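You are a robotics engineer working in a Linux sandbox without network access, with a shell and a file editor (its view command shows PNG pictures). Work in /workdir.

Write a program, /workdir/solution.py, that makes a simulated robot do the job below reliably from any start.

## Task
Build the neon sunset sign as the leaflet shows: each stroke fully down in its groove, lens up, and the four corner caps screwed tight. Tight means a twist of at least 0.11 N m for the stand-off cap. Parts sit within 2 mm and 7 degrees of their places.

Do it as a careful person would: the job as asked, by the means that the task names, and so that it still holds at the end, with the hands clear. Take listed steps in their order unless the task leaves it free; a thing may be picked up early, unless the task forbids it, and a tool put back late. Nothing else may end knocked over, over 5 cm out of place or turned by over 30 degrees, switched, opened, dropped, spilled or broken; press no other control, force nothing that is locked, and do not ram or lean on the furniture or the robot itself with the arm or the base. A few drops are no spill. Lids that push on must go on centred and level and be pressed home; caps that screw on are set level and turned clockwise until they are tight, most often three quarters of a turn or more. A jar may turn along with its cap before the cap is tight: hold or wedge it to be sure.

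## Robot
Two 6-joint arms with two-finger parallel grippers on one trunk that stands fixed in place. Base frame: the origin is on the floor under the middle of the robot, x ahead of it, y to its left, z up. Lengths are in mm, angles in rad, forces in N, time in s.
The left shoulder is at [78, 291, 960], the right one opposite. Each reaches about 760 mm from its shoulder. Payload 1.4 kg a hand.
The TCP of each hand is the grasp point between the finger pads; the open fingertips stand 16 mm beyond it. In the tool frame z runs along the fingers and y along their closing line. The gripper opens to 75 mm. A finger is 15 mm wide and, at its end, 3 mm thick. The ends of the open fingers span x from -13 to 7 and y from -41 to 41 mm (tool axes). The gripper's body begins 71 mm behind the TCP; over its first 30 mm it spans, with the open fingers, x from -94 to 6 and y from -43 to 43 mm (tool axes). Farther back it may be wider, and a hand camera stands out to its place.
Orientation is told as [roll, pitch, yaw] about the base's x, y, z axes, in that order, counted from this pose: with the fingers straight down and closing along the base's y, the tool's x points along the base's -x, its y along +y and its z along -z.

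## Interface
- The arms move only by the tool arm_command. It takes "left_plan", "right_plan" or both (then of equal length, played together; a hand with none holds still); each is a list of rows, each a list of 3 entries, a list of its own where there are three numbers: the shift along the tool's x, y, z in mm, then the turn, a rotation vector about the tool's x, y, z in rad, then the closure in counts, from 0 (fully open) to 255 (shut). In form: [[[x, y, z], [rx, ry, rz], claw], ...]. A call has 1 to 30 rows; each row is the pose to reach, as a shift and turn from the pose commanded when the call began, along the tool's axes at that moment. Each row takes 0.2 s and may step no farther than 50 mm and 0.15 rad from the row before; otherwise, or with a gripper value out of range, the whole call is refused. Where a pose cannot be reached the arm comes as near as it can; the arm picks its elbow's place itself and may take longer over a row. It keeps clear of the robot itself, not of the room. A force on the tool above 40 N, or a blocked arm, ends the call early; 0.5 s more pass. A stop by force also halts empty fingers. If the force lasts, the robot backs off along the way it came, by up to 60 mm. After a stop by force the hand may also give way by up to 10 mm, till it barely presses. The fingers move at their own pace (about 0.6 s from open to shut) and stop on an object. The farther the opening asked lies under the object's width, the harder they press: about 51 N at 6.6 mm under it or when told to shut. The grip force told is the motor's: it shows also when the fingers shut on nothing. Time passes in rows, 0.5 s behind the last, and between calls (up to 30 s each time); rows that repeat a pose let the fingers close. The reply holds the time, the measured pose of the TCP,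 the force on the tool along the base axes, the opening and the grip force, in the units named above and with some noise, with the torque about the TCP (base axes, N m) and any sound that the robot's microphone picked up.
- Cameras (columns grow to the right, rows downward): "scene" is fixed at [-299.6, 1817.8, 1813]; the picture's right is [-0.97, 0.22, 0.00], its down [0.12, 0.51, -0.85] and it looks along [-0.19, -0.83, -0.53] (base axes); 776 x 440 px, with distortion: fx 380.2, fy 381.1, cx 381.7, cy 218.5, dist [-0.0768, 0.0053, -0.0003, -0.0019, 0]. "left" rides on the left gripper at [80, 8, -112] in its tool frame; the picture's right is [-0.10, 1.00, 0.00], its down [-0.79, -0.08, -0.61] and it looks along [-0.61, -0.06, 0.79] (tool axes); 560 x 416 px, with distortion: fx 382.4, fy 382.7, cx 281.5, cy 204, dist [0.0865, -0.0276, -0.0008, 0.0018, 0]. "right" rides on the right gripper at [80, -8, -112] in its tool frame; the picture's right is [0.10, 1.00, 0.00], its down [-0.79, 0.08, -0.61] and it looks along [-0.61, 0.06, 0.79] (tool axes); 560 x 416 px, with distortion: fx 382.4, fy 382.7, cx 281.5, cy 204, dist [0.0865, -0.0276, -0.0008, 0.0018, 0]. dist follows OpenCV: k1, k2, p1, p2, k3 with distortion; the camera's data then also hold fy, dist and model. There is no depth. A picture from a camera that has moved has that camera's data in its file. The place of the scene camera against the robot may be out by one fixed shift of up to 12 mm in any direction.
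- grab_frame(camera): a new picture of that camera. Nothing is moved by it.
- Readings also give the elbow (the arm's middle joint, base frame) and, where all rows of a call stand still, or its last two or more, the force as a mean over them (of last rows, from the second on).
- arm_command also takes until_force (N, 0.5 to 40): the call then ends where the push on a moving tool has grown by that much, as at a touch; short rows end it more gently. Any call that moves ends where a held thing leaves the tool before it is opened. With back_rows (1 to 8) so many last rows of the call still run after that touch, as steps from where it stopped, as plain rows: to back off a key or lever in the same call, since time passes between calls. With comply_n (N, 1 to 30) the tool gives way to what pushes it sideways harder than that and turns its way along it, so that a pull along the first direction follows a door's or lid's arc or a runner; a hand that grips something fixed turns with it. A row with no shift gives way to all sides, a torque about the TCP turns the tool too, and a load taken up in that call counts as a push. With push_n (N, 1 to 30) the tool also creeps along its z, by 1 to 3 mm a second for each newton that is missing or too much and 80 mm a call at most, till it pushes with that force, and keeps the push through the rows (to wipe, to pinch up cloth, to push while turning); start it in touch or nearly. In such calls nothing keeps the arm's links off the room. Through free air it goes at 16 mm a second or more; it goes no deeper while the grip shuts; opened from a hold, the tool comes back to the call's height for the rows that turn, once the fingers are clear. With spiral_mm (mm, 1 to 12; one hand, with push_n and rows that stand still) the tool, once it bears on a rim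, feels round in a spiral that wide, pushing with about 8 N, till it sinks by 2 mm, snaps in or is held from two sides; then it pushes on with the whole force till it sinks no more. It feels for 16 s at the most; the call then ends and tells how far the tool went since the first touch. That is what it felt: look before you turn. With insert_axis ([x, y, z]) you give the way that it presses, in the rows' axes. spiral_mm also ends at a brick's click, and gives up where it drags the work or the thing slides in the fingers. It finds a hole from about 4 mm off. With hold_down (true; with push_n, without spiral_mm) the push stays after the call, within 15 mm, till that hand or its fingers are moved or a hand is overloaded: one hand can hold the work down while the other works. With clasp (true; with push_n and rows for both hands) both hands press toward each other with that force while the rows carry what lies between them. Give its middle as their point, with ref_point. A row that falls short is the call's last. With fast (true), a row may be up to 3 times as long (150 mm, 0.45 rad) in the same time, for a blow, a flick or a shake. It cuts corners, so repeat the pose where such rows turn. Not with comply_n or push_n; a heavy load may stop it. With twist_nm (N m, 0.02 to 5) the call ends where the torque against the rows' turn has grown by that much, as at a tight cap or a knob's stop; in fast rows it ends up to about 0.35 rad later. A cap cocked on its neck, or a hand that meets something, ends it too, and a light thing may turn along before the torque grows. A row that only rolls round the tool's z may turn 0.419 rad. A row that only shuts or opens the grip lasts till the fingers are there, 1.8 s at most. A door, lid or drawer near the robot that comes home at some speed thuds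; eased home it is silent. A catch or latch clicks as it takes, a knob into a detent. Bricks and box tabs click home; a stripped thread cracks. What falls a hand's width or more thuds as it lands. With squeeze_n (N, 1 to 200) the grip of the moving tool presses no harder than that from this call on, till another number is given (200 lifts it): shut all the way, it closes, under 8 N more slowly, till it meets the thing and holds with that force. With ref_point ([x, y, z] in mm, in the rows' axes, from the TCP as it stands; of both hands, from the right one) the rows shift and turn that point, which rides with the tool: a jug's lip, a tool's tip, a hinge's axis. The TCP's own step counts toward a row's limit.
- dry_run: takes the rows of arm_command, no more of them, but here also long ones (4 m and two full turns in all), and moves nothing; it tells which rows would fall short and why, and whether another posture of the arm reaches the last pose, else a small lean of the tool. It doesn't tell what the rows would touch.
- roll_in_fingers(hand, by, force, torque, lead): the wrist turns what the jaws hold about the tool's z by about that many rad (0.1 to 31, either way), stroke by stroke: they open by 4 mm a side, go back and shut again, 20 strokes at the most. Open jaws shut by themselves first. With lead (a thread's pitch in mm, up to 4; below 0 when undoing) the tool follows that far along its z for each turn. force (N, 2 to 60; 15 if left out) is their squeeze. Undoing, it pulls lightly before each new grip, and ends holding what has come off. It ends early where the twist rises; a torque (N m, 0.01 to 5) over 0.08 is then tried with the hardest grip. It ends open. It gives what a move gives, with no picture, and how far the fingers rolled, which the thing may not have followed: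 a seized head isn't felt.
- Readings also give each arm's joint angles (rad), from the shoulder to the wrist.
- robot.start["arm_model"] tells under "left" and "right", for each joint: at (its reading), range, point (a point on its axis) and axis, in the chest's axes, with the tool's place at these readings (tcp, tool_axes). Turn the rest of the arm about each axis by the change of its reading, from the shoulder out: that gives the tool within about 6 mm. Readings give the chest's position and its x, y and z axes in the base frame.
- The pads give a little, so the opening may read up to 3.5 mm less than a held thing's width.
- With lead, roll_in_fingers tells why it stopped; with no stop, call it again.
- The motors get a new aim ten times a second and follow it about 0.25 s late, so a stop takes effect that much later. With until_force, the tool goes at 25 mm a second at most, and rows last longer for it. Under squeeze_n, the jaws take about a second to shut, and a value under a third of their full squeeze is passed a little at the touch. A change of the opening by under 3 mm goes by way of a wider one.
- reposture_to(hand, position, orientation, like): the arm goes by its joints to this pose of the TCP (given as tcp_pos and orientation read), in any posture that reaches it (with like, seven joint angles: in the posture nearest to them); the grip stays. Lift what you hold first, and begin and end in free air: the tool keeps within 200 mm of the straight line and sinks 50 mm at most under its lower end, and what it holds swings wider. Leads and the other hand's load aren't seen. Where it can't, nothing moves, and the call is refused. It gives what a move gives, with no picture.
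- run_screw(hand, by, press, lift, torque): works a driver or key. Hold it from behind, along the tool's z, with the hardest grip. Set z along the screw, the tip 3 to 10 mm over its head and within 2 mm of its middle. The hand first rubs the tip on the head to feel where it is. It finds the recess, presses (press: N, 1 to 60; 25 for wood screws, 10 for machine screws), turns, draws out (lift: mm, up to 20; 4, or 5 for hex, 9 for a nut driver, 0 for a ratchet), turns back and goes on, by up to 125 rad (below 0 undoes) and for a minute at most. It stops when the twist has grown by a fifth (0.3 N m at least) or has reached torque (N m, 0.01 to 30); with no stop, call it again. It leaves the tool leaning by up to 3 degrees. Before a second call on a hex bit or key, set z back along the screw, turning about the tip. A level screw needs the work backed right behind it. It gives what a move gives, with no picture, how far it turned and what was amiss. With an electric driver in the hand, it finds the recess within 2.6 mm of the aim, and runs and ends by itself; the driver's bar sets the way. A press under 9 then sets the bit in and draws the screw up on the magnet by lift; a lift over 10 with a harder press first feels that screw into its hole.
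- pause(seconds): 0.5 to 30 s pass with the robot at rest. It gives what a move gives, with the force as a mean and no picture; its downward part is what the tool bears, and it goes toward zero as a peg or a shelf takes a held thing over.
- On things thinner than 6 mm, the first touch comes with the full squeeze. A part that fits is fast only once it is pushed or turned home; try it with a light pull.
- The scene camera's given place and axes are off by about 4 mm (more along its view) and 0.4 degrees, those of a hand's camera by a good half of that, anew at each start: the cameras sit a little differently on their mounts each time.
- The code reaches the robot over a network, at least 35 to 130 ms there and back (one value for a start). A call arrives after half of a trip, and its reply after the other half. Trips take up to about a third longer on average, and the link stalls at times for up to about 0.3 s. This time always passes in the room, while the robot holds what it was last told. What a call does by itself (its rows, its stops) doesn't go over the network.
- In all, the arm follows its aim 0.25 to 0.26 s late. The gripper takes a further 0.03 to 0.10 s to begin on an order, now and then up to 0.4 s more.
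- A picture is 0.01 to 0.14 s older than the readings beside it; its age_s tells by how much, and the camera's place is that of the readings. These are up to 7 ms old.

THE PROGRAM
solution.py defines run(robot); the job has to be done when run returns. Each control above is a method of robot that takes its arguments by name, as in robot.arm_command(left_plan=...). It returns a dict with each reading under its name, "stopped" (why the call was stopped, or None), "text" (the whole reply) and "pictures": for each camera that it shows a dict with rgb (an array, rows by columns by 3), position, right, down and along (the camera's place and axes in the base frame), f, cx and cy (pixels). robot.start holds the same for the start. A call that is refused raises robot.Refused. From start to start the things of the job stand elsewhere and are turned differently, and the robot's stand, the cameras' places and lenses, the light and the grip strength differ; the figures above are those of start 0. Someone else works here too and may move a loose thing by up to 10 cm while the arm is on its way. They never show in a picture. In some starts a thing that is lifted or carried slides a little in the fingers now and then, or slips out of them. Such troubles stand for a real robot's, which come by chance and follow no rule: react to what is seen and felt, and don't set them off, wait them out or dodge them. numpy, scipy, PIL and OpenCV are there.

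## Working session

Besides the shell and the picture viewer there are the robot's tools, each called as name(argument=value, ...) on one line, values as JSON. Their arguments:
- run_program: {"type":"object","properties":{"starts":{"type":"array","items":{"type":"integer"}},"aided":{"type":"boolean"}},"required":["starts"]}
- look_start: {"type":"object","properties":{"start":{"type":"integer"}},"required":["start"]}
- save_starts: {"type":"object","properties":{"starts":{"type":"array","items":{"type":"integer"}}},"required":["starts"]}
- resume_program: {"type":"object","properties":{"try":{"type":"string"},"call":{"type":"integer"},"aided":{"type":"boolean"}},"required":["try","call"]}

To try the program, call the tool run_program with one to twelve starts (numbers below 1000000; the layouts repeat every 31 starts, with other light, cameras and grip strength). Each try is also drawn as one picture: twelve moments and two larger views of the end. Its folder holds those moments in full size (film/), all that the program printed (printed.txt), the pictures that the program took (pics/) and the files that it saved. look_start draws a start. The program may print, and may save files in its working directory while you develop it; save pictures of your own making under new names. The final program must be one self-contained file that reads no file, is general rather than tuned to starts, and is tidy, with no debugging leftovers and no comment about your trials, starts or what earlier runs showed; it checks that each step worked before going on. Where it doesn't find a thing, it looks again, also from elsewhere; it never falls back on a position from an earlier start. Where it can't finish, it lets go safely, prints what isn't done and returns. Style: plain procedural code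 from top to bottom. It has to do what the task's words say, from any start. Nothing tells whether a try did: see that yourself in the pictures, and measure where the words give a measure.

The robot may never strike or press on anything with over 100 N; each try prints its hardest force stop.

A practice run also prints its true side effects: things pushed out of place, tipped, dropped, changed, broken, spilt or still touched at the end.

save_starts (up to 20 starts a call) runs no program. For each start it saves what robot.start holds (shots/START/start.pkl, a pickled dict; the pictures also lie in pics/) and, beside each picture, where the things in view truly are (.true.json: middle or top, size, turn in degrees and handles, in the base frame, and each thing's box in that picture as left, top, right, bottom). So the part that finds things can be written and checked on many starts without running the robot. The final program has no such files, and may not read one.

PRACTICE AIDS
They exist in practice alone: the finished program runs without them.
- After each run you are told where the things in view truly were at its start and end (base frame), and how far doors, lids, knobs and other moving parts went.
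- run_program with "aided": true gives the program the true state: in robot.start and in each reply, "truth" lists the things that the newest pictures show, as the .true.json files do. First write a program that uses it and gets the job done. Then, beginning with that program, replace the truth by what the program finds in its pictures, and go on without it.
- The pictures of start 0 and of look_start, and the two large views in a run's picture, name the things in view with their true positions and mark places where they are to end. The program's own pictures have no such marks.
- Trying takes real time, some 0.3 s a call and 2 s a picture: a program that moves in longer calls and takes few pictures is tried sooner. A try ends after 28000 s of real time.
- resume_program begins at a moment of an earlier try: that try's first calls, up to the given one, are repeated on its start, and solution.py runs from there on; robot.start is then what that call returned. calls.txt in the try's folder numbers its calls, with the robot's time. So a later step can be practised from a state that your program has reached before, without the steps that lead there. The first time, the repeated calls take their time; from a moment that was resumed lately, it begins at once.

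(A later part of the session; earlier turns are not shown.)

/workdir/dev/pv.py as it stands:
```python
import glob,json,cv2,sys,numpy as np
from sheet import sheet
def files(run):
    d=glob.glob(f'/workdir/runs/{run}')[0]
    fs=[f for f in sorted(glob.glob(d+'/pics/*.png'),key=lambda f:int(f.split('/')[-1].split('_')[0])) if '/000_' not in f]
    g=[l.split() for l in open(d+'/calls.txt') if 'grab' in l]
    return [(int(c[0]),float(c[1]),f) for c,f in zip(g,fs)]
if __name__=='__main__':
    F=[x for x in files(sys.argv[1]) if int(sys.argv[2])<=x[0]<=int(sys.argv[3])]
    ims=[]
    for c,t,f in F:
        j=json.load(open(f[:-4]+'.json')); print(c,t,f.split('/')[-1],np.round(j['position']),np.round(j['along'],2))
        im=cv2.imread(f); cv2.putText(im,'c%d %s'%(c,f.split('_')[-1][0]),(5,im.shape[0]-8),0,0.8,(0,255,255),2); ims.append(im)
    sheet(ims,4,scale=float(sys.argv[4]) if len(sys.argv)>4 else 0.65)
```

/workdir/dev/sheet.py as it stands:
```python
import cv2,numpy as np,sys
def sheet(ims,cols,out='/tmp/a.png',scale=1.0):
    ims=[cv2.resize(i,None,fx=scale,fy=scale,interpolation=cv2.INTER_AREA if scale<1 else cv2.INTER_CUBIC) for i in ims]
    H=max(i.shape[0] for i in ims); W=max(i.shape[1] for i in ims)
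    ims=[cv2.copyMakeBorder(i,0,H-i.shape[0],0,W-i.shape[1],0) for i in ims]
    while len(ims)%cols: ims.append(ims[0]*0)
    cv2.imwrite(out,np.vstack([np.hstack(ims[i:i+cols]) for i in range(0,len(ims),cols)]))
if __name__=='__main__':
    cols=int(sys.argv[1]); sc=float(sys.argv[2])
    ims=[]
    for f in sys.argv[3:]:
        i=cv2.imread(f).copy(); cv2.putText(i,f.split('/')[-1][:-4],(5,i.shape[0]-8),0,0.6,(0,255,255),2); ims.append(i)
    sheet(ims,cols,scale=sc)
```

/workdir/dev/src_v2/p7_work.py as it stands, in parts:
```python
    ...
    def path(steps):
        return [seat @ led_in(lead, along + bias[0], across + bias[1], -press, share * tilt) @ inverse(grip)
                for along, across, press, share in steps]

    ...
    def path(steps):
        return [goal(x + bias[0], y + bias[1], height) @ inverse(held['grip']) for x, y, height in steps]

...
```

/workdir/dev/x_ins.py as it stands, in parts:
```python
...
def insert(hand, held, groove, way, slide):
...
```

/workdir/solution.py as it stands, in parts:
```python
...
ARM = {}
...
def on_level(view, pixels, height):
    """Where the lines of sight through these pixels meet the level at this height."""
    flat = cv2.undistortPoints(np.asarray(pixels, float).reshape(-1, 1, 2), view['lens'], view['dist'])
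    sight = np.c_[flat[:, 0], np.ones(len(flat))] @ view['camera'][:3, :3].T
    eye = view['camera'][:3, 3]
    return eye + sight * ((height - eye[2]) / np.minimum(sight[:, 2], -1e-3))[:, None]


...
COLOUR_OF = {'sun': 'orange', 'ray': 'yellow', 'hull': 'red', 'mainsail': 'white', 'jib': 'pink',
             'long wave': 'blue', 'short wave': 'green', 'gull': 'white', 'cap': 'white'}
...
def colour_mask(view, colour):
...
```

View /tmp/end13.png

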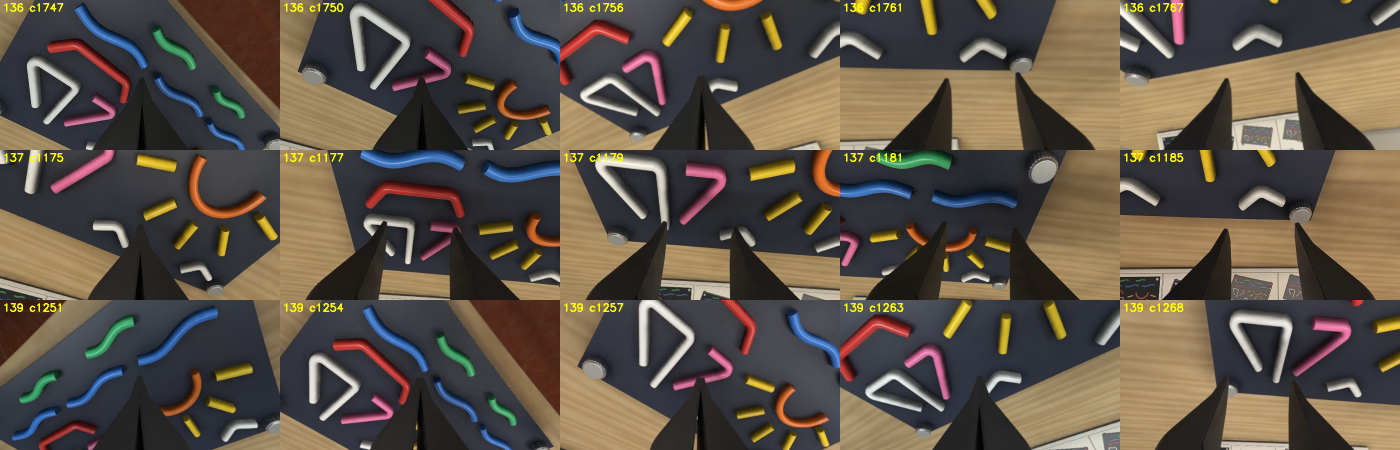

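View /tmp/end14.png

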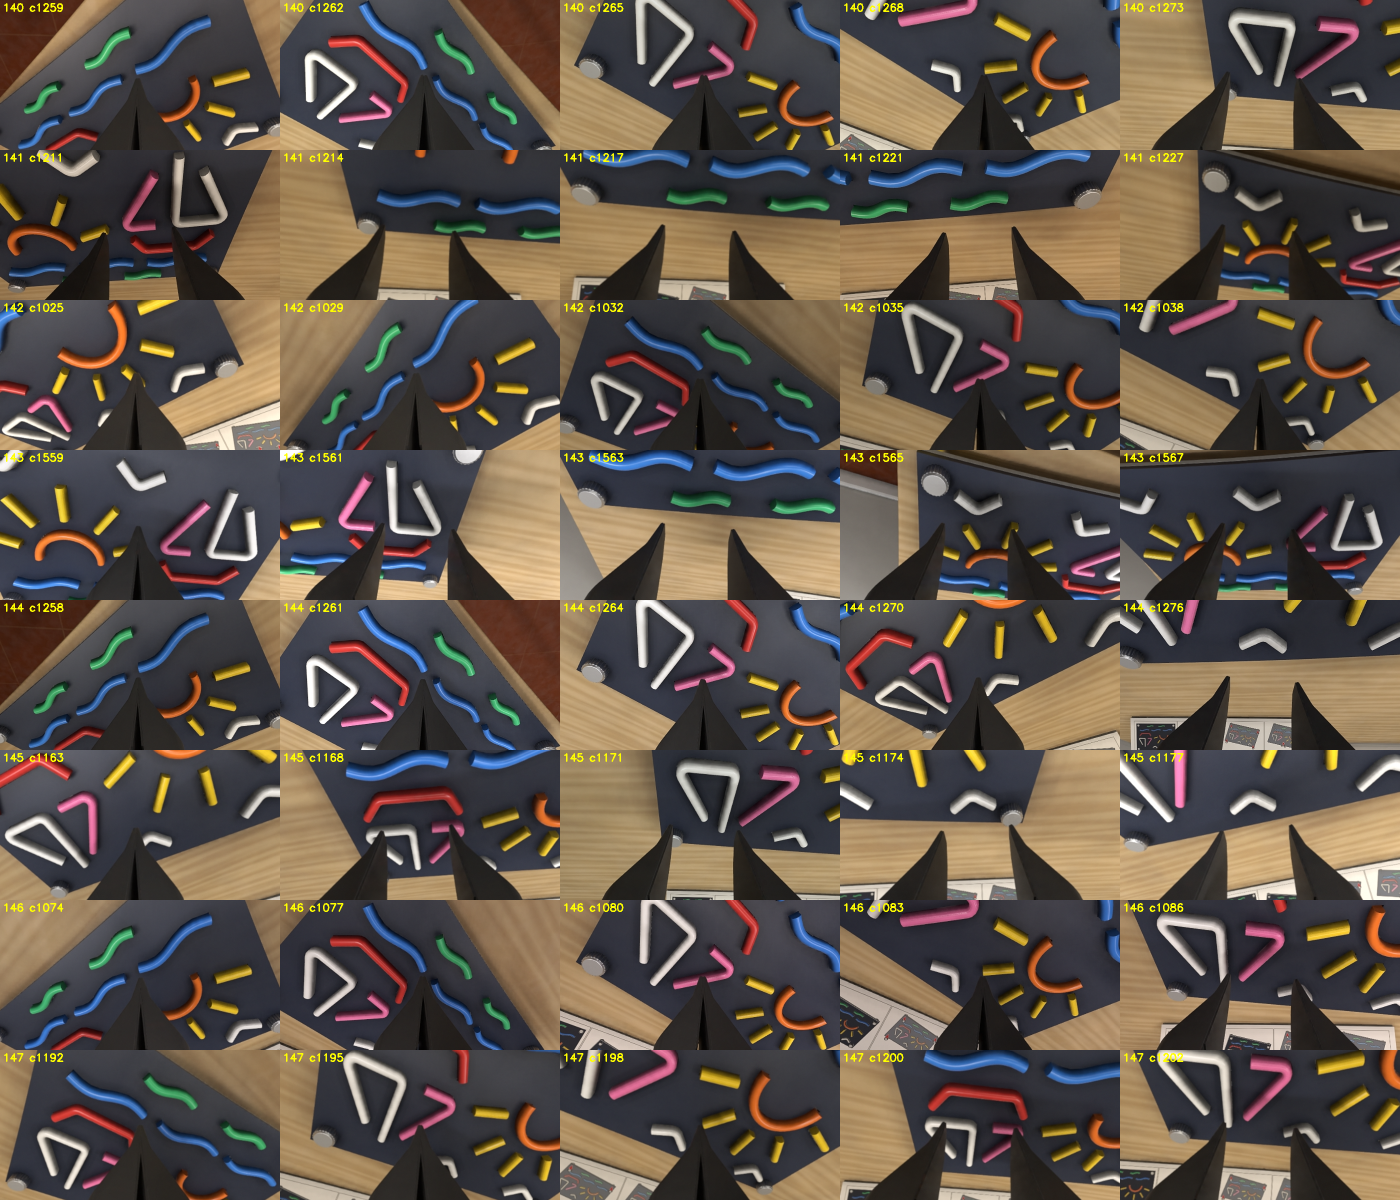

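```bash
cd /workdir/dev; ls ../runs/044_start138 ../runs/044_start138/film; tail -40 ../runs/044_start138/printed.txt; python pv.py 044_start138 268 331 0.5; cp /tmp/a.png /tmp/f138.png
```

```text
../runs/044_start138:
calls.txt
film
film.png
pics
printed.txt
solution.py

../runs/044_start138/film:
00_0s.png
01_24s.png
02_60s.png
03_85s.png
04_115s.png
05_156s.png
06_213s.png
07_267s.png
08_339s.png
09_422s.png
10_550s.png
11_675s.png
Stroke 1, the sun, is in.
Stroke 2, the ray, is in.
Stroke 3, the ray, is in.
Stroke 4, the ray, is in.
Stroke 5, the ray, is in.
The ray is not seen where it was.
The ray is not seen where it was.
The ray is not seen where it was.
The ray is not seen where it was.
The ray is not seen where it was.
The ray is not seen where it was.
The ray is not seen where it was.
The ray is not seen where it was.
Not done: stroke 6 (ray), stroke 7 (hull), stroke 8 (mainsail), stroke 9 (jib), stroke 10 (long wave), stroke 11 (long wave), stroke 12 (long wave), stroke 13 (short wave), stroke 14 (short wave), stroke 15 (gull), stroke 16 (gull), cap 1, cap 2, cap 3, cap 4
268 450.4 307_left.png [156. 292. 932.] [ 0.26 -0.12 -0.96]
270 452.4 309_left.png [154. 292. 905.] [ 0.27 -0.1  -0.96]
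272 455.2 311_left.png [156. 294. 932.] [ 0.27 -0.12 -0.96]
274 457.2 313_left.png [155. 292. 905.] [ 0.27 -0.11 -0.96]
284 472.0 324_left.png [155. 293. 933.] [ 0.27 -0.12 -0.96]
286 474.1 326_left.png [154. 292. 906.] [ 0.27 -0.11 -0.96]
288 476.8 328_left.png [156. 293. 932.] [ 0.26 -0.12 -0.96]
290 478.9 330_left.png [155. 292. 906.] [ 0.27 -0.11 -0.96]
292 481.7 332_left.png [157. 292. 932.] [ 0.26 -0.12 -0.96]
294 483.7 334_left.png [154. 293. 906.] [ 0.28 -0.11 -0.96]
303 497.3 344_left.png [154. 290. 932.] [ 0.27 -0.1  -0.96]
305 499.4 346_left.png [155. 290. 906.] [ 0.26 -0.1  -0.96]
315 514.1 356_left.png [156. 293. 932.] [ 0.26 -0.12 -0.96]
317 516.2 358_left.png [153. 290. 905.] [ 0.27 -0.11 -0.96]
327 531.0 369_left.png [156. 293. 932.] [ 0.26 -0.12 -0.96]
329 533.1 371_left.png [155. 292. 906.] [ 0.27 -0.11 -0.96]
```

View /tmp/f138.png

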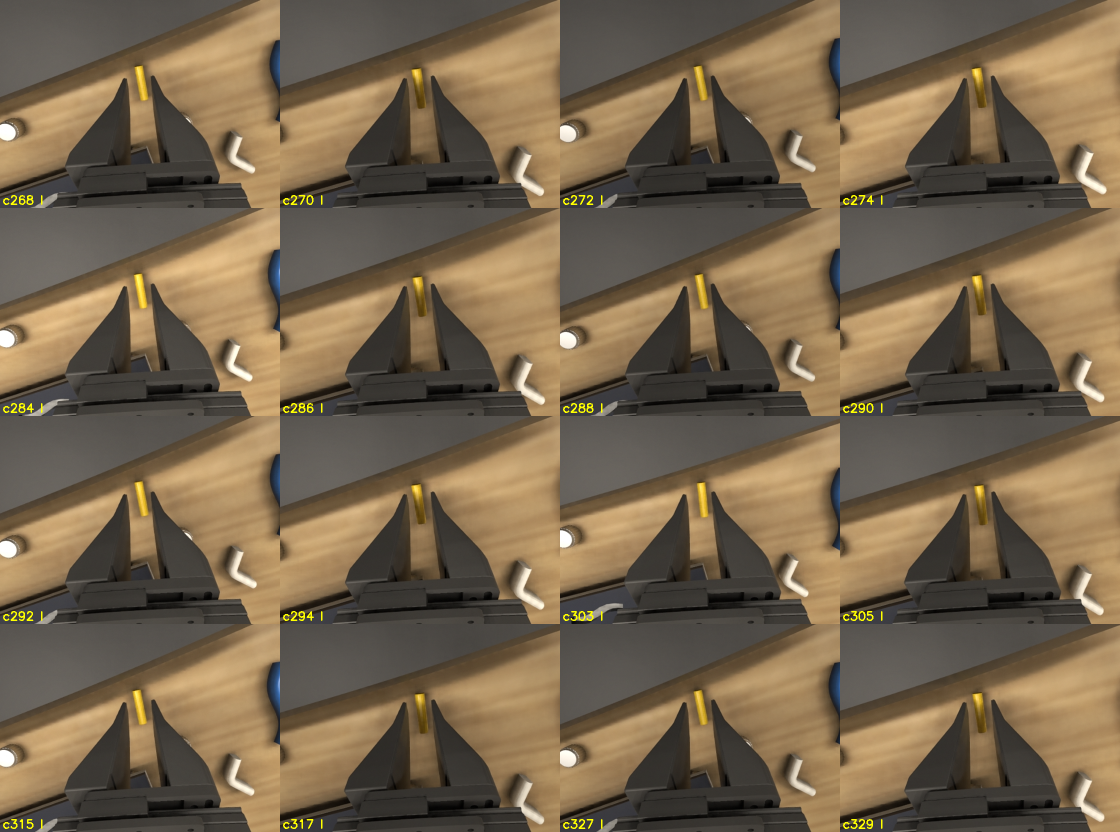

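View /workdir/runs/044_start138/film.png

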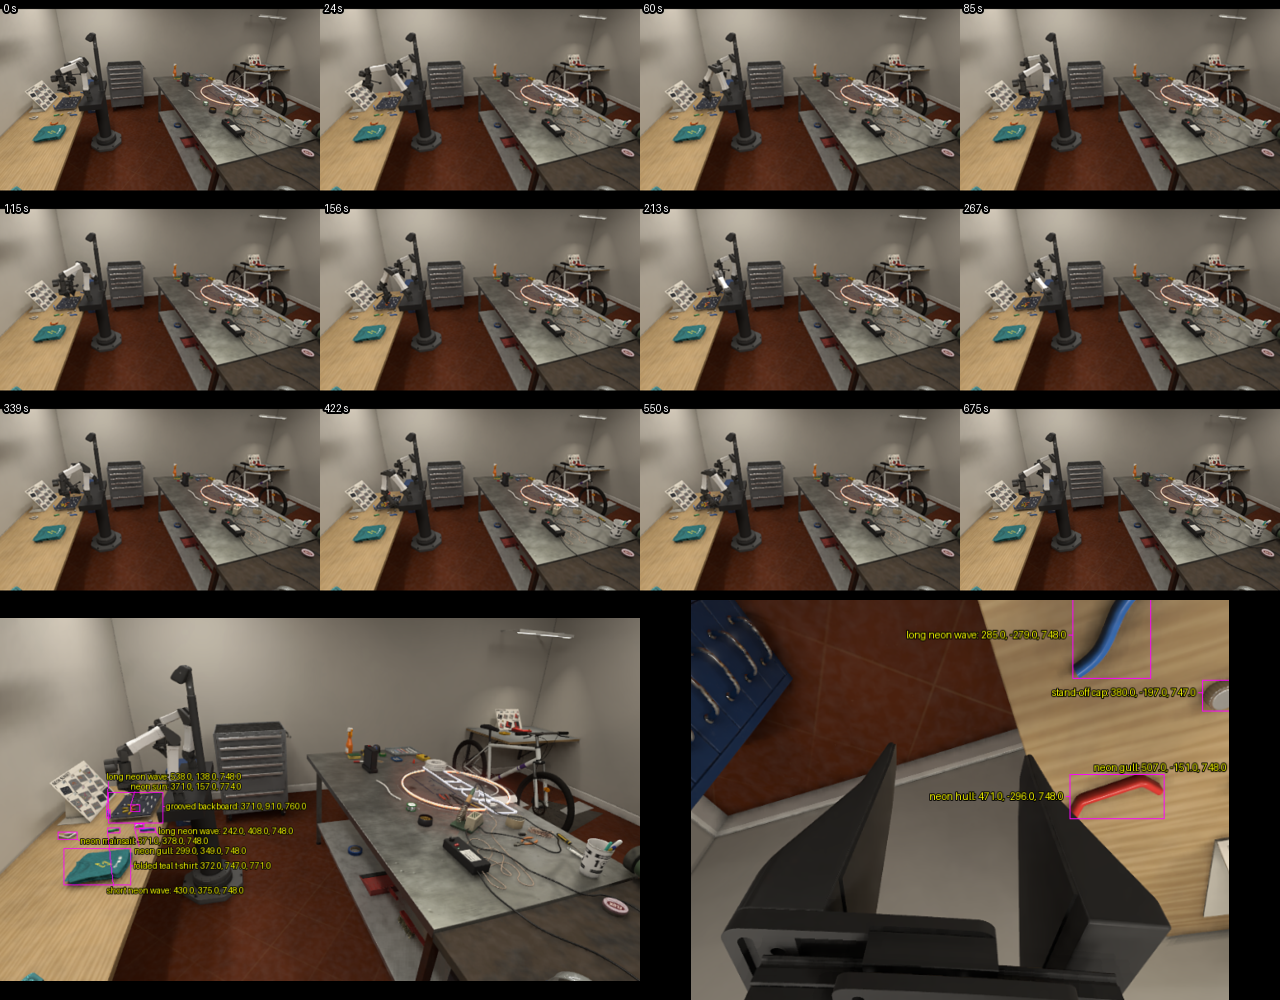

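```bash
cd /workdir; grep -n "is not seen where it was" solution.py; grep -n "^def " solution.py | wc -l
```

```text
2109:            print(f'The {kind} is not seen where it was.')
226
```

```bash
cd /workdir; sed -n 2045,2135p solution.py; ls dev | head -100
```

```text
    T, pads, mesh = at @ held['taken'], at @ pose(TIP), MESHES[held['kind']]
    firm, slid = (fit_thing(view, held['kind'], T, stiffness_about(T, pads, spread), reaches) for spread, reaches in (
        ((0.2, 0.2, 0.03, 0.001, 0.001, 0.002), (5, 3, 2, 2)), ((1, 0.2, 0.3, 0.001, 0.02, 0.002), (12, 9, 6, 4, 3, 2, 2))))
    if (slid and slid['miss'] < min(firm['miss'] - 0.35 if firm else 1.0, 1.0)
            and norm(apply(slid['pose'], mesh) - apply(T, mesh)).mean() > 2.2):
        held['grip'] = held['taken'] = inverse(at) @ slid['pose']
    elif slid and held['kind'] == 'cap' and slid['miss'] < min(firm['miss'] if firm else 1.0, 1.0):
        held['grip'] = inverse(at) @ slid['pose']
    elif firm and firm['share'] > 0.4:
        held['grip'] = inverse(at) @ firm['pose']
    inner = cv2.erode(silhouette(view, held['kind'], at @ held['grip']), np.ones((3, 3), np.uint8)) & view['free']
    shown = (inner & colour_mask(view, COLOUR_OF[held['kind']])).sum() / max(inner.sum(), 1)
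    return shown > held.setdefault('shown', shown) - 0.35


def let_go(hand, room):
    """Opens the fingers by this much, and wider where there is space for that, and leaves upward."""
    unload(hand)
    maps, width, held = height_maps(), ARM[hand]['width'] + room, ARM[hand]['held']
    if held:
        draw_thing(maps[0], held['kind'], held_pose(hand))
    for _ in range(3):
        width += 3 * (clearance(maps, raised(tool(hand), 4), hand_points(hand, width + 7)) > 0)
    set_grip(hand, width)
    ARM[hand]['held'] = None
    rise(hand, 38)


def find_dropped(hand):
    """Looks for the thing that this hand has lost."""
    kind, below = ARM[hand]['held']['kind'], apply(tool(hand), TIP) * [1, 1, 0] + [0, 0, TABLE_Z + 15]
    print(f'The {kind} has slipped out of the {hand} hand.')
    ARM[hand]['held'], WORLD['slips'][kind] = None, below
    set_grip(hand, ARM[hand]['width'] + PICK_ROOM)
    rise(hand, 30)
    search(kind, below)


def slide_out(hand):
    """Draws the held thing along the table, out from under the board, which it would lift with it."""
    board, held, start, lag = levelled(WORLD['board'], BOARD_Z), ARM[hand]['held'], tool(hand), lag_of(hand)
    tip = apply(inverse(board), apply(start, TIP))[:2]
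    axis = np.argmax(np.abs(tip) - BOARD_HALF)
    outward = np.sign(tip[axis]) * board[:3, axis]
    distance = BOARD_HALF[axis] + 22 - ((outline_of(held) - board[:3, 3]) @ outward).min()
    path = [shifted(start, share * distance * outward + [0, 0, share]) for share in np.linspace(0, 1, 10)]
    drive(hand, [pushing(hand, T, T[:3, 3], 2 * outward, lag) for T in path])
    held['pose'] = levelled(held_pose(hand), TABLE_Z)


def pick(plan):
    """Takes a thing as planned; False, with what is known brought up to date, where that fails."""
    hand, thing, grasp = plan['hand'], plan['thing'], plan['grasp']
    kind, (degrees, wider, _) = thing['kind'], SKEWS[plan['skew']]
    table, hold = GRASPS[kind], skewed(kind, grasp, degrees)
    opening = table['width'][grasp] + PICK_ROOM + wider + 6 * thing['askew']
    park(OTHER[hand])
    travel(hand, above(hand, thing['pose'] @ hold, 40), claw_for(opening))
    for height, reaches, allowed in ((40, (10, 7, 5, 3, 2), 12), (15, (6, 4, 3, 2), 5)):
        if height < 40:
            settle(hand, raised(thing['pose'] @ hold, height), 3, 5, 0.03, 2)
        view, expected = look(hand), thing['pose']
        # From very near, a cap's top may mirror the dark hand and not show.
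        if not refit(view, thing, reaches) and not (kind == 'cap' and height < 40):
            print(f'The {kind} is not seen where it was.')
            forget(thing)
            if not take_in(view, kind):
                search(kind, expected[:3, 3])
            return False
        if norm((thing['pose'] - expected)[:3, 3]) > allowed or abs(wrap(yaw_of(thing['pose']) - yaw_of(expected))) > 0.25:
            return False
    goal = thing['pose'] @ hold
    if settle(hand, goal, 2.2, 1.2, 0.025) or norm(miss_of(hand, goal)[0] * [1, 1, 1.6]) < 4.5:
        set_grip(hand, 0, squeeze_n=200)
    grip = squared_up(kind, inverse(tool(hand)) @ goal @ inverse(table['pose'][grasp]), table['width'][grasp])
    ARM[hand]['held'] = dict(thing, grasp=grasp, grip=grip, taken=grip)
    if not holding(hand) or miss_of(hand, goal)[0][2] < -3.8:
        blame(thing, hand, grasp)
        let_go(hand, max(4, opening - ARM[hand]['width']))
        return False
    forget(thing)
    if under_board(thing):
        print(f'The {kind} lies under the edge of the board; sliding it out.')
        slide_out(hand)
        set_aside(hand)
        return False
    see_grip(look(hand))
    return True


def carry(hand, T):
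ba.pkl
ba.py
base0.py
board0.py
bview.py
cam0.py
cov.py
d_main.py
edge.py
endv.py
fake.py
final.py
final_v11.py
final_v13.py
final_v14.py
fitb.py
full.py
gerr.py
ins.py
kerr.py
kin0.py
layouts.pkl
ld.py
lib.py
lib_old.py
mk.sh
mkx.py
moved.py
mp.py
o1.txt
o2.txt
or13.txt
oracle.py
oracle2.py
poses0.pkl
pv.py
reach.py
rel.py
s_main.py
sheet.py
src
src_v1
src_v10
src_v11
src_v12
src_v13
src_v13b
src_v14
src_v2
src_v3
src_v4
src_v5
src_v6
src_v7
src_v8
src_v9
t.py
t1.py
t10.py
t11.py
t12.py
t13.py
t14.py
t15.py
t16.py
t17.py
t18.py
t19.py
t2.py
t20.py
t21.py
t22.py
t23.py
t24.py
t25.py
t26.py
t27.py
t28.py
t29.py
t3.py
t30.py
t31.py
t32.py
t33.py
t34.py
t35.py
t36.py
t4.py
t5.py
t6.py
t7.py
t8.py
t9.py
tr.py
truths.pkl
undef.py
upd.py
votes.py
x_cap.py
x_first.py
```

```bash
cd /workdir; for f in refit fit_thing colour_mask look make_view view_of; do awk -v f="$f" '$0 ~ "^def "f"\\(" {p=1; print; next} p && /^(def |[A-Z_]+ =)/ {p=0} p' solution.py; done; cat dev/fake.py; cat dev/t36.py | head -40; nproc
```

```text
def refit(view, thing, reaches=(10, 7, 5, 3, 2)):
    """Corrects a thing's pose from close by; False if it isn't there as it was thought to be."""
    kind, T = thing['kind'], thing['pose']
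    view = past_board(view) if under_board(thing) else view
    fit = lying_cap_fit(view, T) if kind == 'fallen cap' else fit_thing(view, kind, T, close_spread(thing), reaches)
    if kind in LINES and not (fit and fit['share'] > 0.35):
        wide = fit_thing(view, kind, T, close_spread(thing), (22, 15, 10, 7, 5, 3, 2))
        fit = wide if wide and wide['share'] > 0.6 else fit
    # A flank in deep shade loses its colour, and with it its part of the outline.
    if not fit or fit['share'] < (0.22 if kind in LINES and overlap(view, kind, fit['pose'])[0] > 0.64 else 0.35):
        return thing['askew'] and overlap(view, kind, T)[0] > 0.35
    if when_upright(kind) in REVERSIBLE and fit['miss'] > 0.6 and not thing['askew']:
        rival = fit_about(view, 'fallen ' + kind if kind in LINES else when_upright(kind), fit['pose'], close_spread(thing))
        if rival and rival['miss'] < fit['miss'] - 0.2:
            return False
    thing['pose'] = fit['pose']
    return True


def fit_thing(view, kind, T, stiffness=LYING_FLAT, reaches=(6, 4, 3, 2), free=None, sunk=False):
    """Refines a thing's pose by its outline; None where it isn't seen."""
    free = view['free'] if free is None else free
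    relative, moved = inverse(view['camera']) @ T, np.zeros(6)
    for reach in reaches:
        edges = measure_thing(view, kind, relative, reach, free, sunk)
        if edges is None or len(edges[0]) < 8:
            return None
        points, normals, off, tried = edges
        jacobian = edge_jacobian(view, relative, points, normals)
        step, _ = robust_step(jacobian, -off, reach / 3, stiffness, stiffness @ moved)
        relative, moved = relative @ pose(step[:3], step[3:]), moved + step
    misses = np.minimum(np.abs(jacobian @ step - off), 1.5)
    hits = int((misses < 1.0).sum())
    return {'kind': kind, 'pose': view['camera'] @ relative, 'hits': hits, 'share': hits / tried,
            'miss': (misses.sum() + 1.5 * (tried - len(misses))) / tried}


def colour_mask(view, colour):
    if 'colours' not in view:
        wood = ARM[view['hand']]['wood']
        a, b = (np.clip(np.rint((ratio - own) * 50), -100, 100).astype(int) + 100
                for ratio, own in zip(log_ratios(view['smooth']), log_ratios(wood)))
        bright = view['smooth'].max(2) > 0.3 * wood.max()
        view['colours'] = np.where(bright, HUE_TABLE[a, b], COLOURS.index('other'))
    return np.uint8(view['colours'] == COLOURS.index(colour))


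# ---------------------------------------------------------------- outlines

def look(hand):
    """A new view from this hand's camera."""
    calm(hand)
    reply = WORLD['robot'].grab_frame(camera=hand)
    view = make_view(hand, reply['pictures'][hand], ARM[hand]['joints'], ARM[hand]['width'])
    return view


def make_view(hand, picture, joints, width):
    """A hand camera's picture with its lens and with the camera's pose by the calibration."""
    rgb = np.ascontiguousarray(picture['rgb'])
    view = {
        'hand': hand, 'joints': joints, 'width': width, 'rgb': rgb,
        'smooth': cv2.GaussianBlur(rgb.astype(np.float32), (0, 0), 0.6),
        'lens': np.array([[picture['f'], 0, picture['cx']],
                          [0, picture.get('fy', picture['f']), picture['cy']], [0, 0, 1]]),
        'dist': np.array(picture.get('dist', np.zeros(5)), float),
        'camera': true_pose(hand, joints) @ true_mount(hand),
    }
    view['free'] = free_of_hand(view)
    return view


# kinematic stand-in for the robot, to catch slips in the code before a real try
from ld import *
import sys,runpy
class Fake:
    class Refused(Exception): pass
    def __init__(s,n):
        s.start=pickle.load(open(f'../shots/{n}/start.pkl','rb')); s.r=dict(s.start); s.T={}
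        for h in HANDS:
            T=pose(s.r[h+'_tcp_pos']); T[:3,:3]=Rotation.from_euler('xyz',s.r[h+'_orientation']).as_matrix()@FINGERS_DOWN; s.T[h]=T
    def arm_command(s,**k):
        for h in HANDS:
            if h+'_plan' in k:
                p=k[h+'_plan']; prev=np.eye(4)
                for r in p:
                    T=pose(r[0],r[1]); d=inverse(prev)@T; assert norm(d[:3,3])<=50 and norm(turn_of(d))<=.15; prev=T
                s.T[h]=s.T[h]@T; s.r[h+'_tcp_pos']=s.T[h][:3,3].tolist(); s.r[h+'_orientation']=Rotation.from_matrix(s.T[h][:3,:3]@FINGERS_DOWN).as_euler('xyz').tolist(); s.r[h+'_width']=75*(1-p[-1][2]/255)
        s.r['t']+=.2*len(p)+.5; s.r['text']=''; s.r['stopped']=None; return s.r
    def grab_frame(s,camera): return {'pictures':{camera:s.start['pictures'][camera]}}
if __name__=='__main__':
    R=Fake(19); begin(R)
    for h in HANDS:
        park(h); print([round(float(ease(h,polar_pose(h,*p))),2) for p in SURVEY])
        for p in SURVEY: travel(h,polar_pose(h,*p),SHUT); look(h)
    print(R.r['t'],{k:len(g['cost']) for k,g in GRASPS.items()},[len(p) for p in hand_points('left',20)])
    T=truth(24); b=[t for t in T if 'board' in t['name']][0]; WORLD['board']=flat_pose(*b['centre'][:2],770,math.radians(b['yaw']))
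    WORLD['things']=[{'kind':KN[t['name']],'pose':flat_pose(*t['centre'][:2],740,math.radians(t['yaw']))} for t in T if t['name'] in KN]
    import time; t0=time.time()
    for g,(kind,*_) in enumerate(GROOVES):
        print(g,kind,[(lambda p:p and round(float(p['cost']),1))(direct_plan(t,seats_for(g),2)) for t in WORLD['things'] if t['kind']==kind]); WORLD['filled'].add(g)
    print(time.time()-t0)
# seat check on recorded views of seated strokes
import ld,lib,glob
from lib import *
n=0;out=[]
lib.log=lambda *a: out.append(a)
for run in sorted(glob.glob('/workdir/runs/030_start*'))[:3]:
    D=ld.load(run.split('/')[-1]); lib.log=lambda *a: out.append(a)
    for l in open(run+'/log.txt'):
        w=l.split()
        if len(w)>5 and w[3]=='offset' and int(w[4]) in (7,14,15):
            v=ld.getview(D,int(w[2][1:-1])); print(run[-8:],w[4],w[5],round(float(seat_offset(v,int(w[4])) or -1),2),[a for a in out if 'dark' in a[0]]); out.clear()
2
```

```bash
cd /workdir; for d in runs/044_*; do stat -c '%y %n' $d/solution.py $d/printed.txt | cut -c12-19,36- | tr '\n' ' '; echo; done; ls -ld --time-style=full-iso runs/043* | cut -c30-; grep -n "\['wood'\]" solution.py; for f in overlap measure_thing free_of_hand close_spread under_board past_board; do awk -v f="$f" '$0 ~ "^def "f"\\(" {p=1; print; next} p && /^(def |[A-Z_]+ =)/ {p=0} p' solution.py; done; sed -n 262,275p runs/044_start138/calls.txt | cut -c1-220; cat runs/044_start138/pics/309_left.json
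```

```text
06:23:59 runs/044_start136/solution.py 07:25:51 runs/044_start136/printed.txt 
06:25:19 runs/044_start137/solution.py 07:14:29 runs/044_start137/printed.txt 
06:25:17 runs/044_start138/solution.py 06:38:28 runs/044_start138/printed.txt 
06:24:44 runs/044_start139/solution.py 07:14:41 runs/044_start139/printed.txt 
06:24:01 runs/044_start140/solution.py 07:14:39 runs/044_start140/printed.txt 
06:25:27 runs/044_start141/solution.py 07:11:32 runs/044_start141/printed.txt 
06:25:27 runs/044_start142/solution.py 07:06:50 runs/044_start142/printed.txt 
06:24:38 runs/044_start143/solution.py 07:22:31 runs/044_start143/printed.txt 
06:23:57 runs/044_start144/solution.py 07:12:48 runs/044_start144/printed.txt 
06:24:43 runs/044_start145/solution.py 07:11:39 runs/044_start145/printed.txt 
06:24:37 runs/044_start146/solution.py 07:08:36 runs/044_start146/printed.txt 
06:23:59 runs/044_start147/solution.py 07:11:34 runs/044_start147/printed.txt 
 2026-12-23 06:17:52.688201242 +0000 runs/043_start22
 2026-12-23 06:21:36.280211932 +0000 runs/043_start28
701:        ARM[hand]['wood'] = np.median(image[wood], 0)
706:        wood = ARM[view['hand']]['wood']
1139:        redness = log_ratios(view['smooth'])[0] - log_ratios(ARM[view['hand']]['wood'])[0]
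2618:    if COLOUR_OF[kind] == 'white' and len(shades) and np.median(shades) < 0.7 * ARM[view['hand']]['wood'].max():
def overlap(view, kind, T):
    """How well a thing's silhouette and the patch of its colour agree, and how much of it is in sight."""
    free, whole = view['free'], (shining if kind.endswith('cap') else silhouette)(view, kind, T)
    own = colour_mask(view, COLOUR_OF[kind]) & free
    near = own & cv2.dilate(whole, np.ones((13, 13), np.uint8))
    pictured = at_pixels(np.ones_like(free), project(view, apply(T, MESHES[kind]))).mean()
    return (whole & own).sum() / max(((whole & free) | near).sum(), 1), pictured * (whole & free).sum() / max(whole.sum(), 1)


def measure_thing(view, kind, relative, reach, free, sunk=False):
    """A thing's outline in the picture: its points, pixel normals and how far off they lie."""
    points, directions, one, other = (SUNK_CREASES if sunk else CREASES)[kind].transpose(1, 0, 2)
    sight = inverse(relative)[:3, 3] - points
    pixels = to_pixels(view, apply(relative, points))
    seen = (((one * sight).sum(1) > 0) != ((other * sight).sum(1) > 0)) & at_pixels(free, pixels)
    if seen.sum() < 8:
        return None
    points, pixels, outward = points[seen], pixels[seen], unit(one + other)[seen]
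    tangents = to_pixels(view, apply(relative, points + 0.5 * directions[seen])) - pixels
    normals = unit(tangents[:, ::-1] * [1, -1])
    normals *= np.sign(((to_pixels(view, apply(relative, points + 0.5 * outward)) - pixels) * normals).sum(1))[:, None]
    offsets = np.arange(-reach - 3, reach + 3.01, 0.5)
    places = pixels[:, None] + normals[:, None] * offsets[:, None]
    profile = sample(view['smooth'], places)
    own = sample(colour_mask(view, COLOUR_OF[kind]).astype(np.float32), places)
    change, inside = profile[:, 5:-3] - profile[:, 3:-5], unit(profile[:, :-8])
    # A change of shade counts for less than a change of hue.
    shade = (change * inside).sum(2) * (0.2 if COLOUR_OF[kind] == 'white' else 0.9) ** 0.5
    strength = np.sqrt(np.maximum((change ** 2).sum(2) - shade ** 2, 0))
    if kind == 'cap':
        bluish = profile[..., 2] - 0.4 * profile[..., 0]
        strength = np.maximum(bluish[:, 3:-5] - bluish[:, 5:-3], 0) * (0.1 + own[:, :-8])
    else:
        strength *= cv2.blur(np.clip(own[:, :-8] - own[:, 8:], 0, 1), (3, 1))
    off, strength = peaks(strength, offsets[4:-4], reach)
    found = (strength > 3) & at_pixels(free, pixels + normals * off[:, None])
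    return points[found], normals[found], off[found], seen.sum()


def free_of_hand(view):
    """The pixels that neither the hand itself nor the arms' plate hides."""
    rows, columns = view['rgb'].shape[:2]
    grid = np.dstack(np.meshgrid(np.arange(2, columns, 4), np.arange(2, rows, 4)))
    places = on_level(view, grid, min(PLATE_TOP, view['camera'][2, 3] - 1)).reshape(*grid.shape[:2], 3)
    hidden = np.uint8((places[..., 0] < PLATE_FRONT - 8) & (np.abs(places[..., 1]) < PLATE_HALF_WIDTH)
                      & (view['camera'][2, 3] > PLATE_TOP))
    hidden = cv2.resize(hidden, (columns, rows), interpolation=cv2.INTER_NEAREST)
    for side in (1, -1):
        pixels = project(view, finger_points(view['width'], side), true_mount(view['hand']))
        for near, far in zip(pixels, pixels[1:]):
            fill_hull(hidden, np.vstack([near, far]))
    hidden[BODY_ROW:] = 1
    margin = 7 if len(ARM[view['hand']]['sights']) >= 5 else 21
    free = 1 - cv2.dilate(hidden, np.ones((margin, margin), np.uint8))
    free[:2], free[:, :2], free[:, -2:] = 0, 0, 0
    return free


def close_spread(thing):
    return np.diag(1 / np.square([30, 30, 1.5 if thing['askew'] else 0.7, 0.003, 0.003, 0.001 if thing['kind'] == 'cap' else 1.0]))


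def under_board(thing):
    """Whether a thing on the table may reach in under the board's edge."""
    return thing['pose'][2, 3] < TABLE_Z + 8 and gap_to_board(WORLD['board'], outline_of(thing)) < 5


def past_board(view):
    """The view less the board's dark face, which may hide a part of what lies on the table."""
    face = np.zeros(view['free'].shape, np.uint8)
    rim = apply(inverse(view['camera']) @ WORLD['board'], box_points((*-BOARD_HALF - 6, 0), (*BOARD_HALF + 6, 1), 20))
    rim = rim[norm(rim[:, :2]) < 1.3 * rim[:, 2]]
    if len(rim):
        fill_hull(face, to_pixels(view, rim))
    face = cv2.dilate(face & colour_mask(view, 'other'), np.ones((7, 7), np.uint8))
    return dict(view, free=view['free'] & (1 - face))


262 441.1 s arm_command
263 442.3 s arm_command
264 444.3 s arm_command
265 445.3 s arm_command
266 446.8 s arm_command
267 450.3 s arm_command
268 450.4 s grab_frame
269 452.4 s arm_command
270 452.4 s grab_frame
271 455.1 s arm_command
272 455.2 s grab_frame
273 457.2 s arm_command
274 457.2 s grab_frame
275 459.2 s arm_command
{"position": [154.2, 292.3, 905.2], "right": [0.306, 0.9519, -0.0157], "down": [0.9121, -0.2884, 0.2912], "along": [0.2727, -0.1035, -0.9565], "f": 382.4, "cx": 281.5, "cy": 204.0, "fy": 382.7, "dist": [0.0865, -0.0276, -0.0008, 0.0018, 0], "model": "radial", "age_s": 0.035}
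```

```bash
cd /workdir; sed -n 693,712p solution.py; cat > /tmp/d138.py <<'E'
import sys,json,cv2,numpy as np
sys.path.insert(0,'/workdir'); sys.dont_write_bytecode=True
import solution as S
d='/workdir/runs/044_start138/pics/'
import glob
first=sorted(glob.glob(d+'*_left.png'),key=lambda f:int(f.split('/')[-1].split('_')[0]))
ims=[]
def load(f): return cv2.GaussianBlur(cv2.imread(f)[...,::-1].astype(np.float32),(0,0),0.6)
# wood colour: median of wood-hued pixels in the survey pictures
W=[]
for f in first[:20]:
    im=load(f); hsv=cv2.cvtColor(im.astype(np.uint8),cv2.COLOR_RGB2HSV)
    m=(hsv[...,0]>12)&(hsv[...,0]<22)&(hsv[...,1]>60)&(hsv[...,1]<150)&(hsv[...,2]>110); W.append(im[m])
wood=np.median(np.vstack(W),0); print('wood',wood)
S.ARM.setdefault('left',{})['wood']=wood
for n in (307,309,311,313):
    im=load(d+f'{n}_left.png'); v={'hand':'left','smooth':im}
    m=S.colour_mask(v,S.COLOUR_OF['ray'])
    crop=(slice(115,235),slice(235,325)); a=im[crop].astype(np.uint8)[...,::-1].copy(); b=a.copy(); b[m[crop]>0]=(255,0,255)
    print(n,'ray-coloured pixels',int(m[crop].sum()))
    ims+= [cv2.resize(x,None,fx=2,fy=2,interpolation=cv2.INTER_NEAREST) for x in (a,b)]
cv2.imwrite('/tmp/d138.png',np.hstack(ims))
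E
python /tmp/d138.py
```

```text
def learn_wood(hand, rgb):
    """Takes the table's colour, as this hand's camera shows it, from a picture with enough of it."""
    image = cv2.blur(rgb.astype(np.float32), (3, 3))
    a, b = log_ratios(image)
    wood = (image[..., 1] > 70) & (a > 0.05) & (a < 0.35) & (b > 0.2) & (b < 0.55)
    if wood.mean() > 0.2:
        ARM[hand]['wood'] = np.median(image[wood], 0)


def colour_mask(view, colour):
    if 'colours' not in view:
        wood = ARM[view['hand']]['wood']
        a, b = (np.clip(np.rint((ratio - own) * 50), -100, 100).astype(int) + 100
                for ratio, own in zip(log_ratios(view['smooth']), log_ratios(wood)))
        bright = view['smooth'].max(2) > 0.3 * wood.max()
        view['colours'] = np.where(bright, HUE_TABLE[a, b], COLOURS.index('other'))
    return np.uint8(view['colours'] == COLOURS.index(colour))

wood [193.6027  158.02461 107.78422]
307 ray-coloured pixels 1217
309 ray-coloured pixels 1466
311 ray-coloured pixels 1238
313 ray-coloured pixels 1467
```

View /tmp/d138.png

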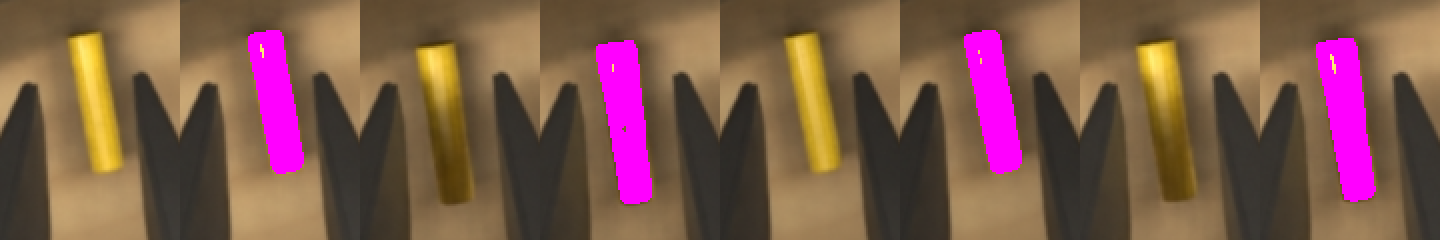

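```bash
cd /workdir; grep -n "^PLATE_\|^TABLE_Z\|^BODY_ROW" solution.py; cat >> /tmp/d138.py <<'E'
ims=[]
for n in (307,309):
    j=json.load(open(d+f'{n}_left.json')); rgb=cv2.imread(d+f'{n}_left.png')[...,::-1].copy()
    C=np.eye(4); C[:3,:3]=np.array([j['right'],j['down'],j['along']]).T; C[:3,3]=j['position']
    v={'hand':'left','rgb':rgb,'smooth':load(d+f'{n}_left.png'),'lens':np.array([[j['f'],0,j['cx']],[0,j['fy'],j['cy']],[0,0,1]]),'dist':np.array(j['dist'],float),'camera':C}
    rows,cols=rgb.shape[:2]; grid=np.dstack(np.meshgrid(np.arange(2,cols,4),np.arange(2,rows,4)))
    P=S.on_level(v,grid,min(S.PLATE_TOP,C[2,3]-1)).reshape(*grid.shape[:2],3)
    h=np.uint8((P[...,0]<S.PLATE_FRONT-8)&(np.abs(P[...,1])<S.PLATE_HALF_WIDTH)&(C[2,3]>S.PLATE_TOP))
    h=cv2.resize(h,(cols,rows),interpolation=cv2.INTER_NEAREST)
    m=S.colour_mask(v,S.COLOUR_OF['ray']); m[:115]=0; m[235:]=0; m[:,:235]=0; m[:,325:]=0
    print(n,'camera',C[:3,3],'share of ray under plate mask',round(float((h&m).sum()/m.sum()),2))
    o=rgb[...,::-1].copy(); o[h>0]=o[h>0]//2+np.uint8([0,0,120]); ims.append(o)
cv2.imwrite('/tmp/d138b.png',np.hstack(ims))
E
python /tmp/d138.py | tail -2
```

```text
96:TABLE_Z = 740.0
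261:PLATE_FRONT, PLATE_HALF_WIDTH, PLATE_TOP = 173.0, 450.0, 842.0
458:BODY_ROW = 320
307 camera [156.  292.4 931.8] share of ray under plate mask 0.06
309 camera [154.2 292.3 905.2] share of ray under plate mask 0.35
```

View /tmp/d138b.png

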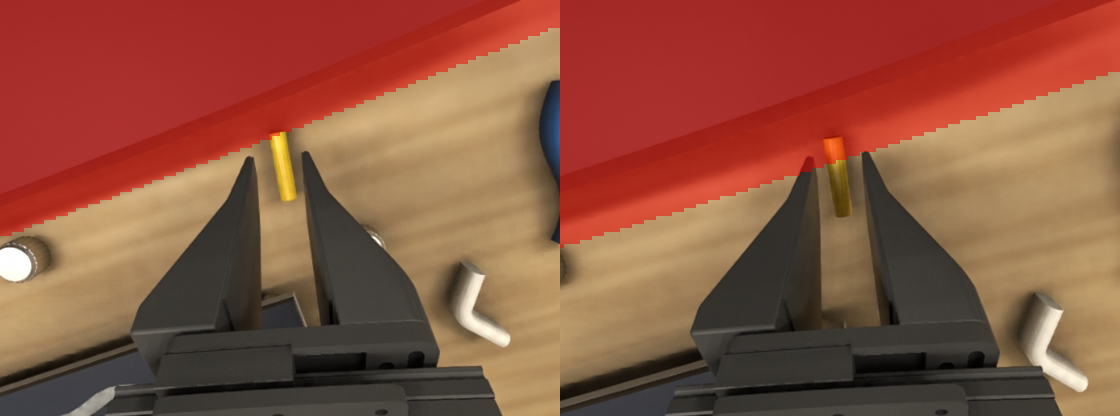

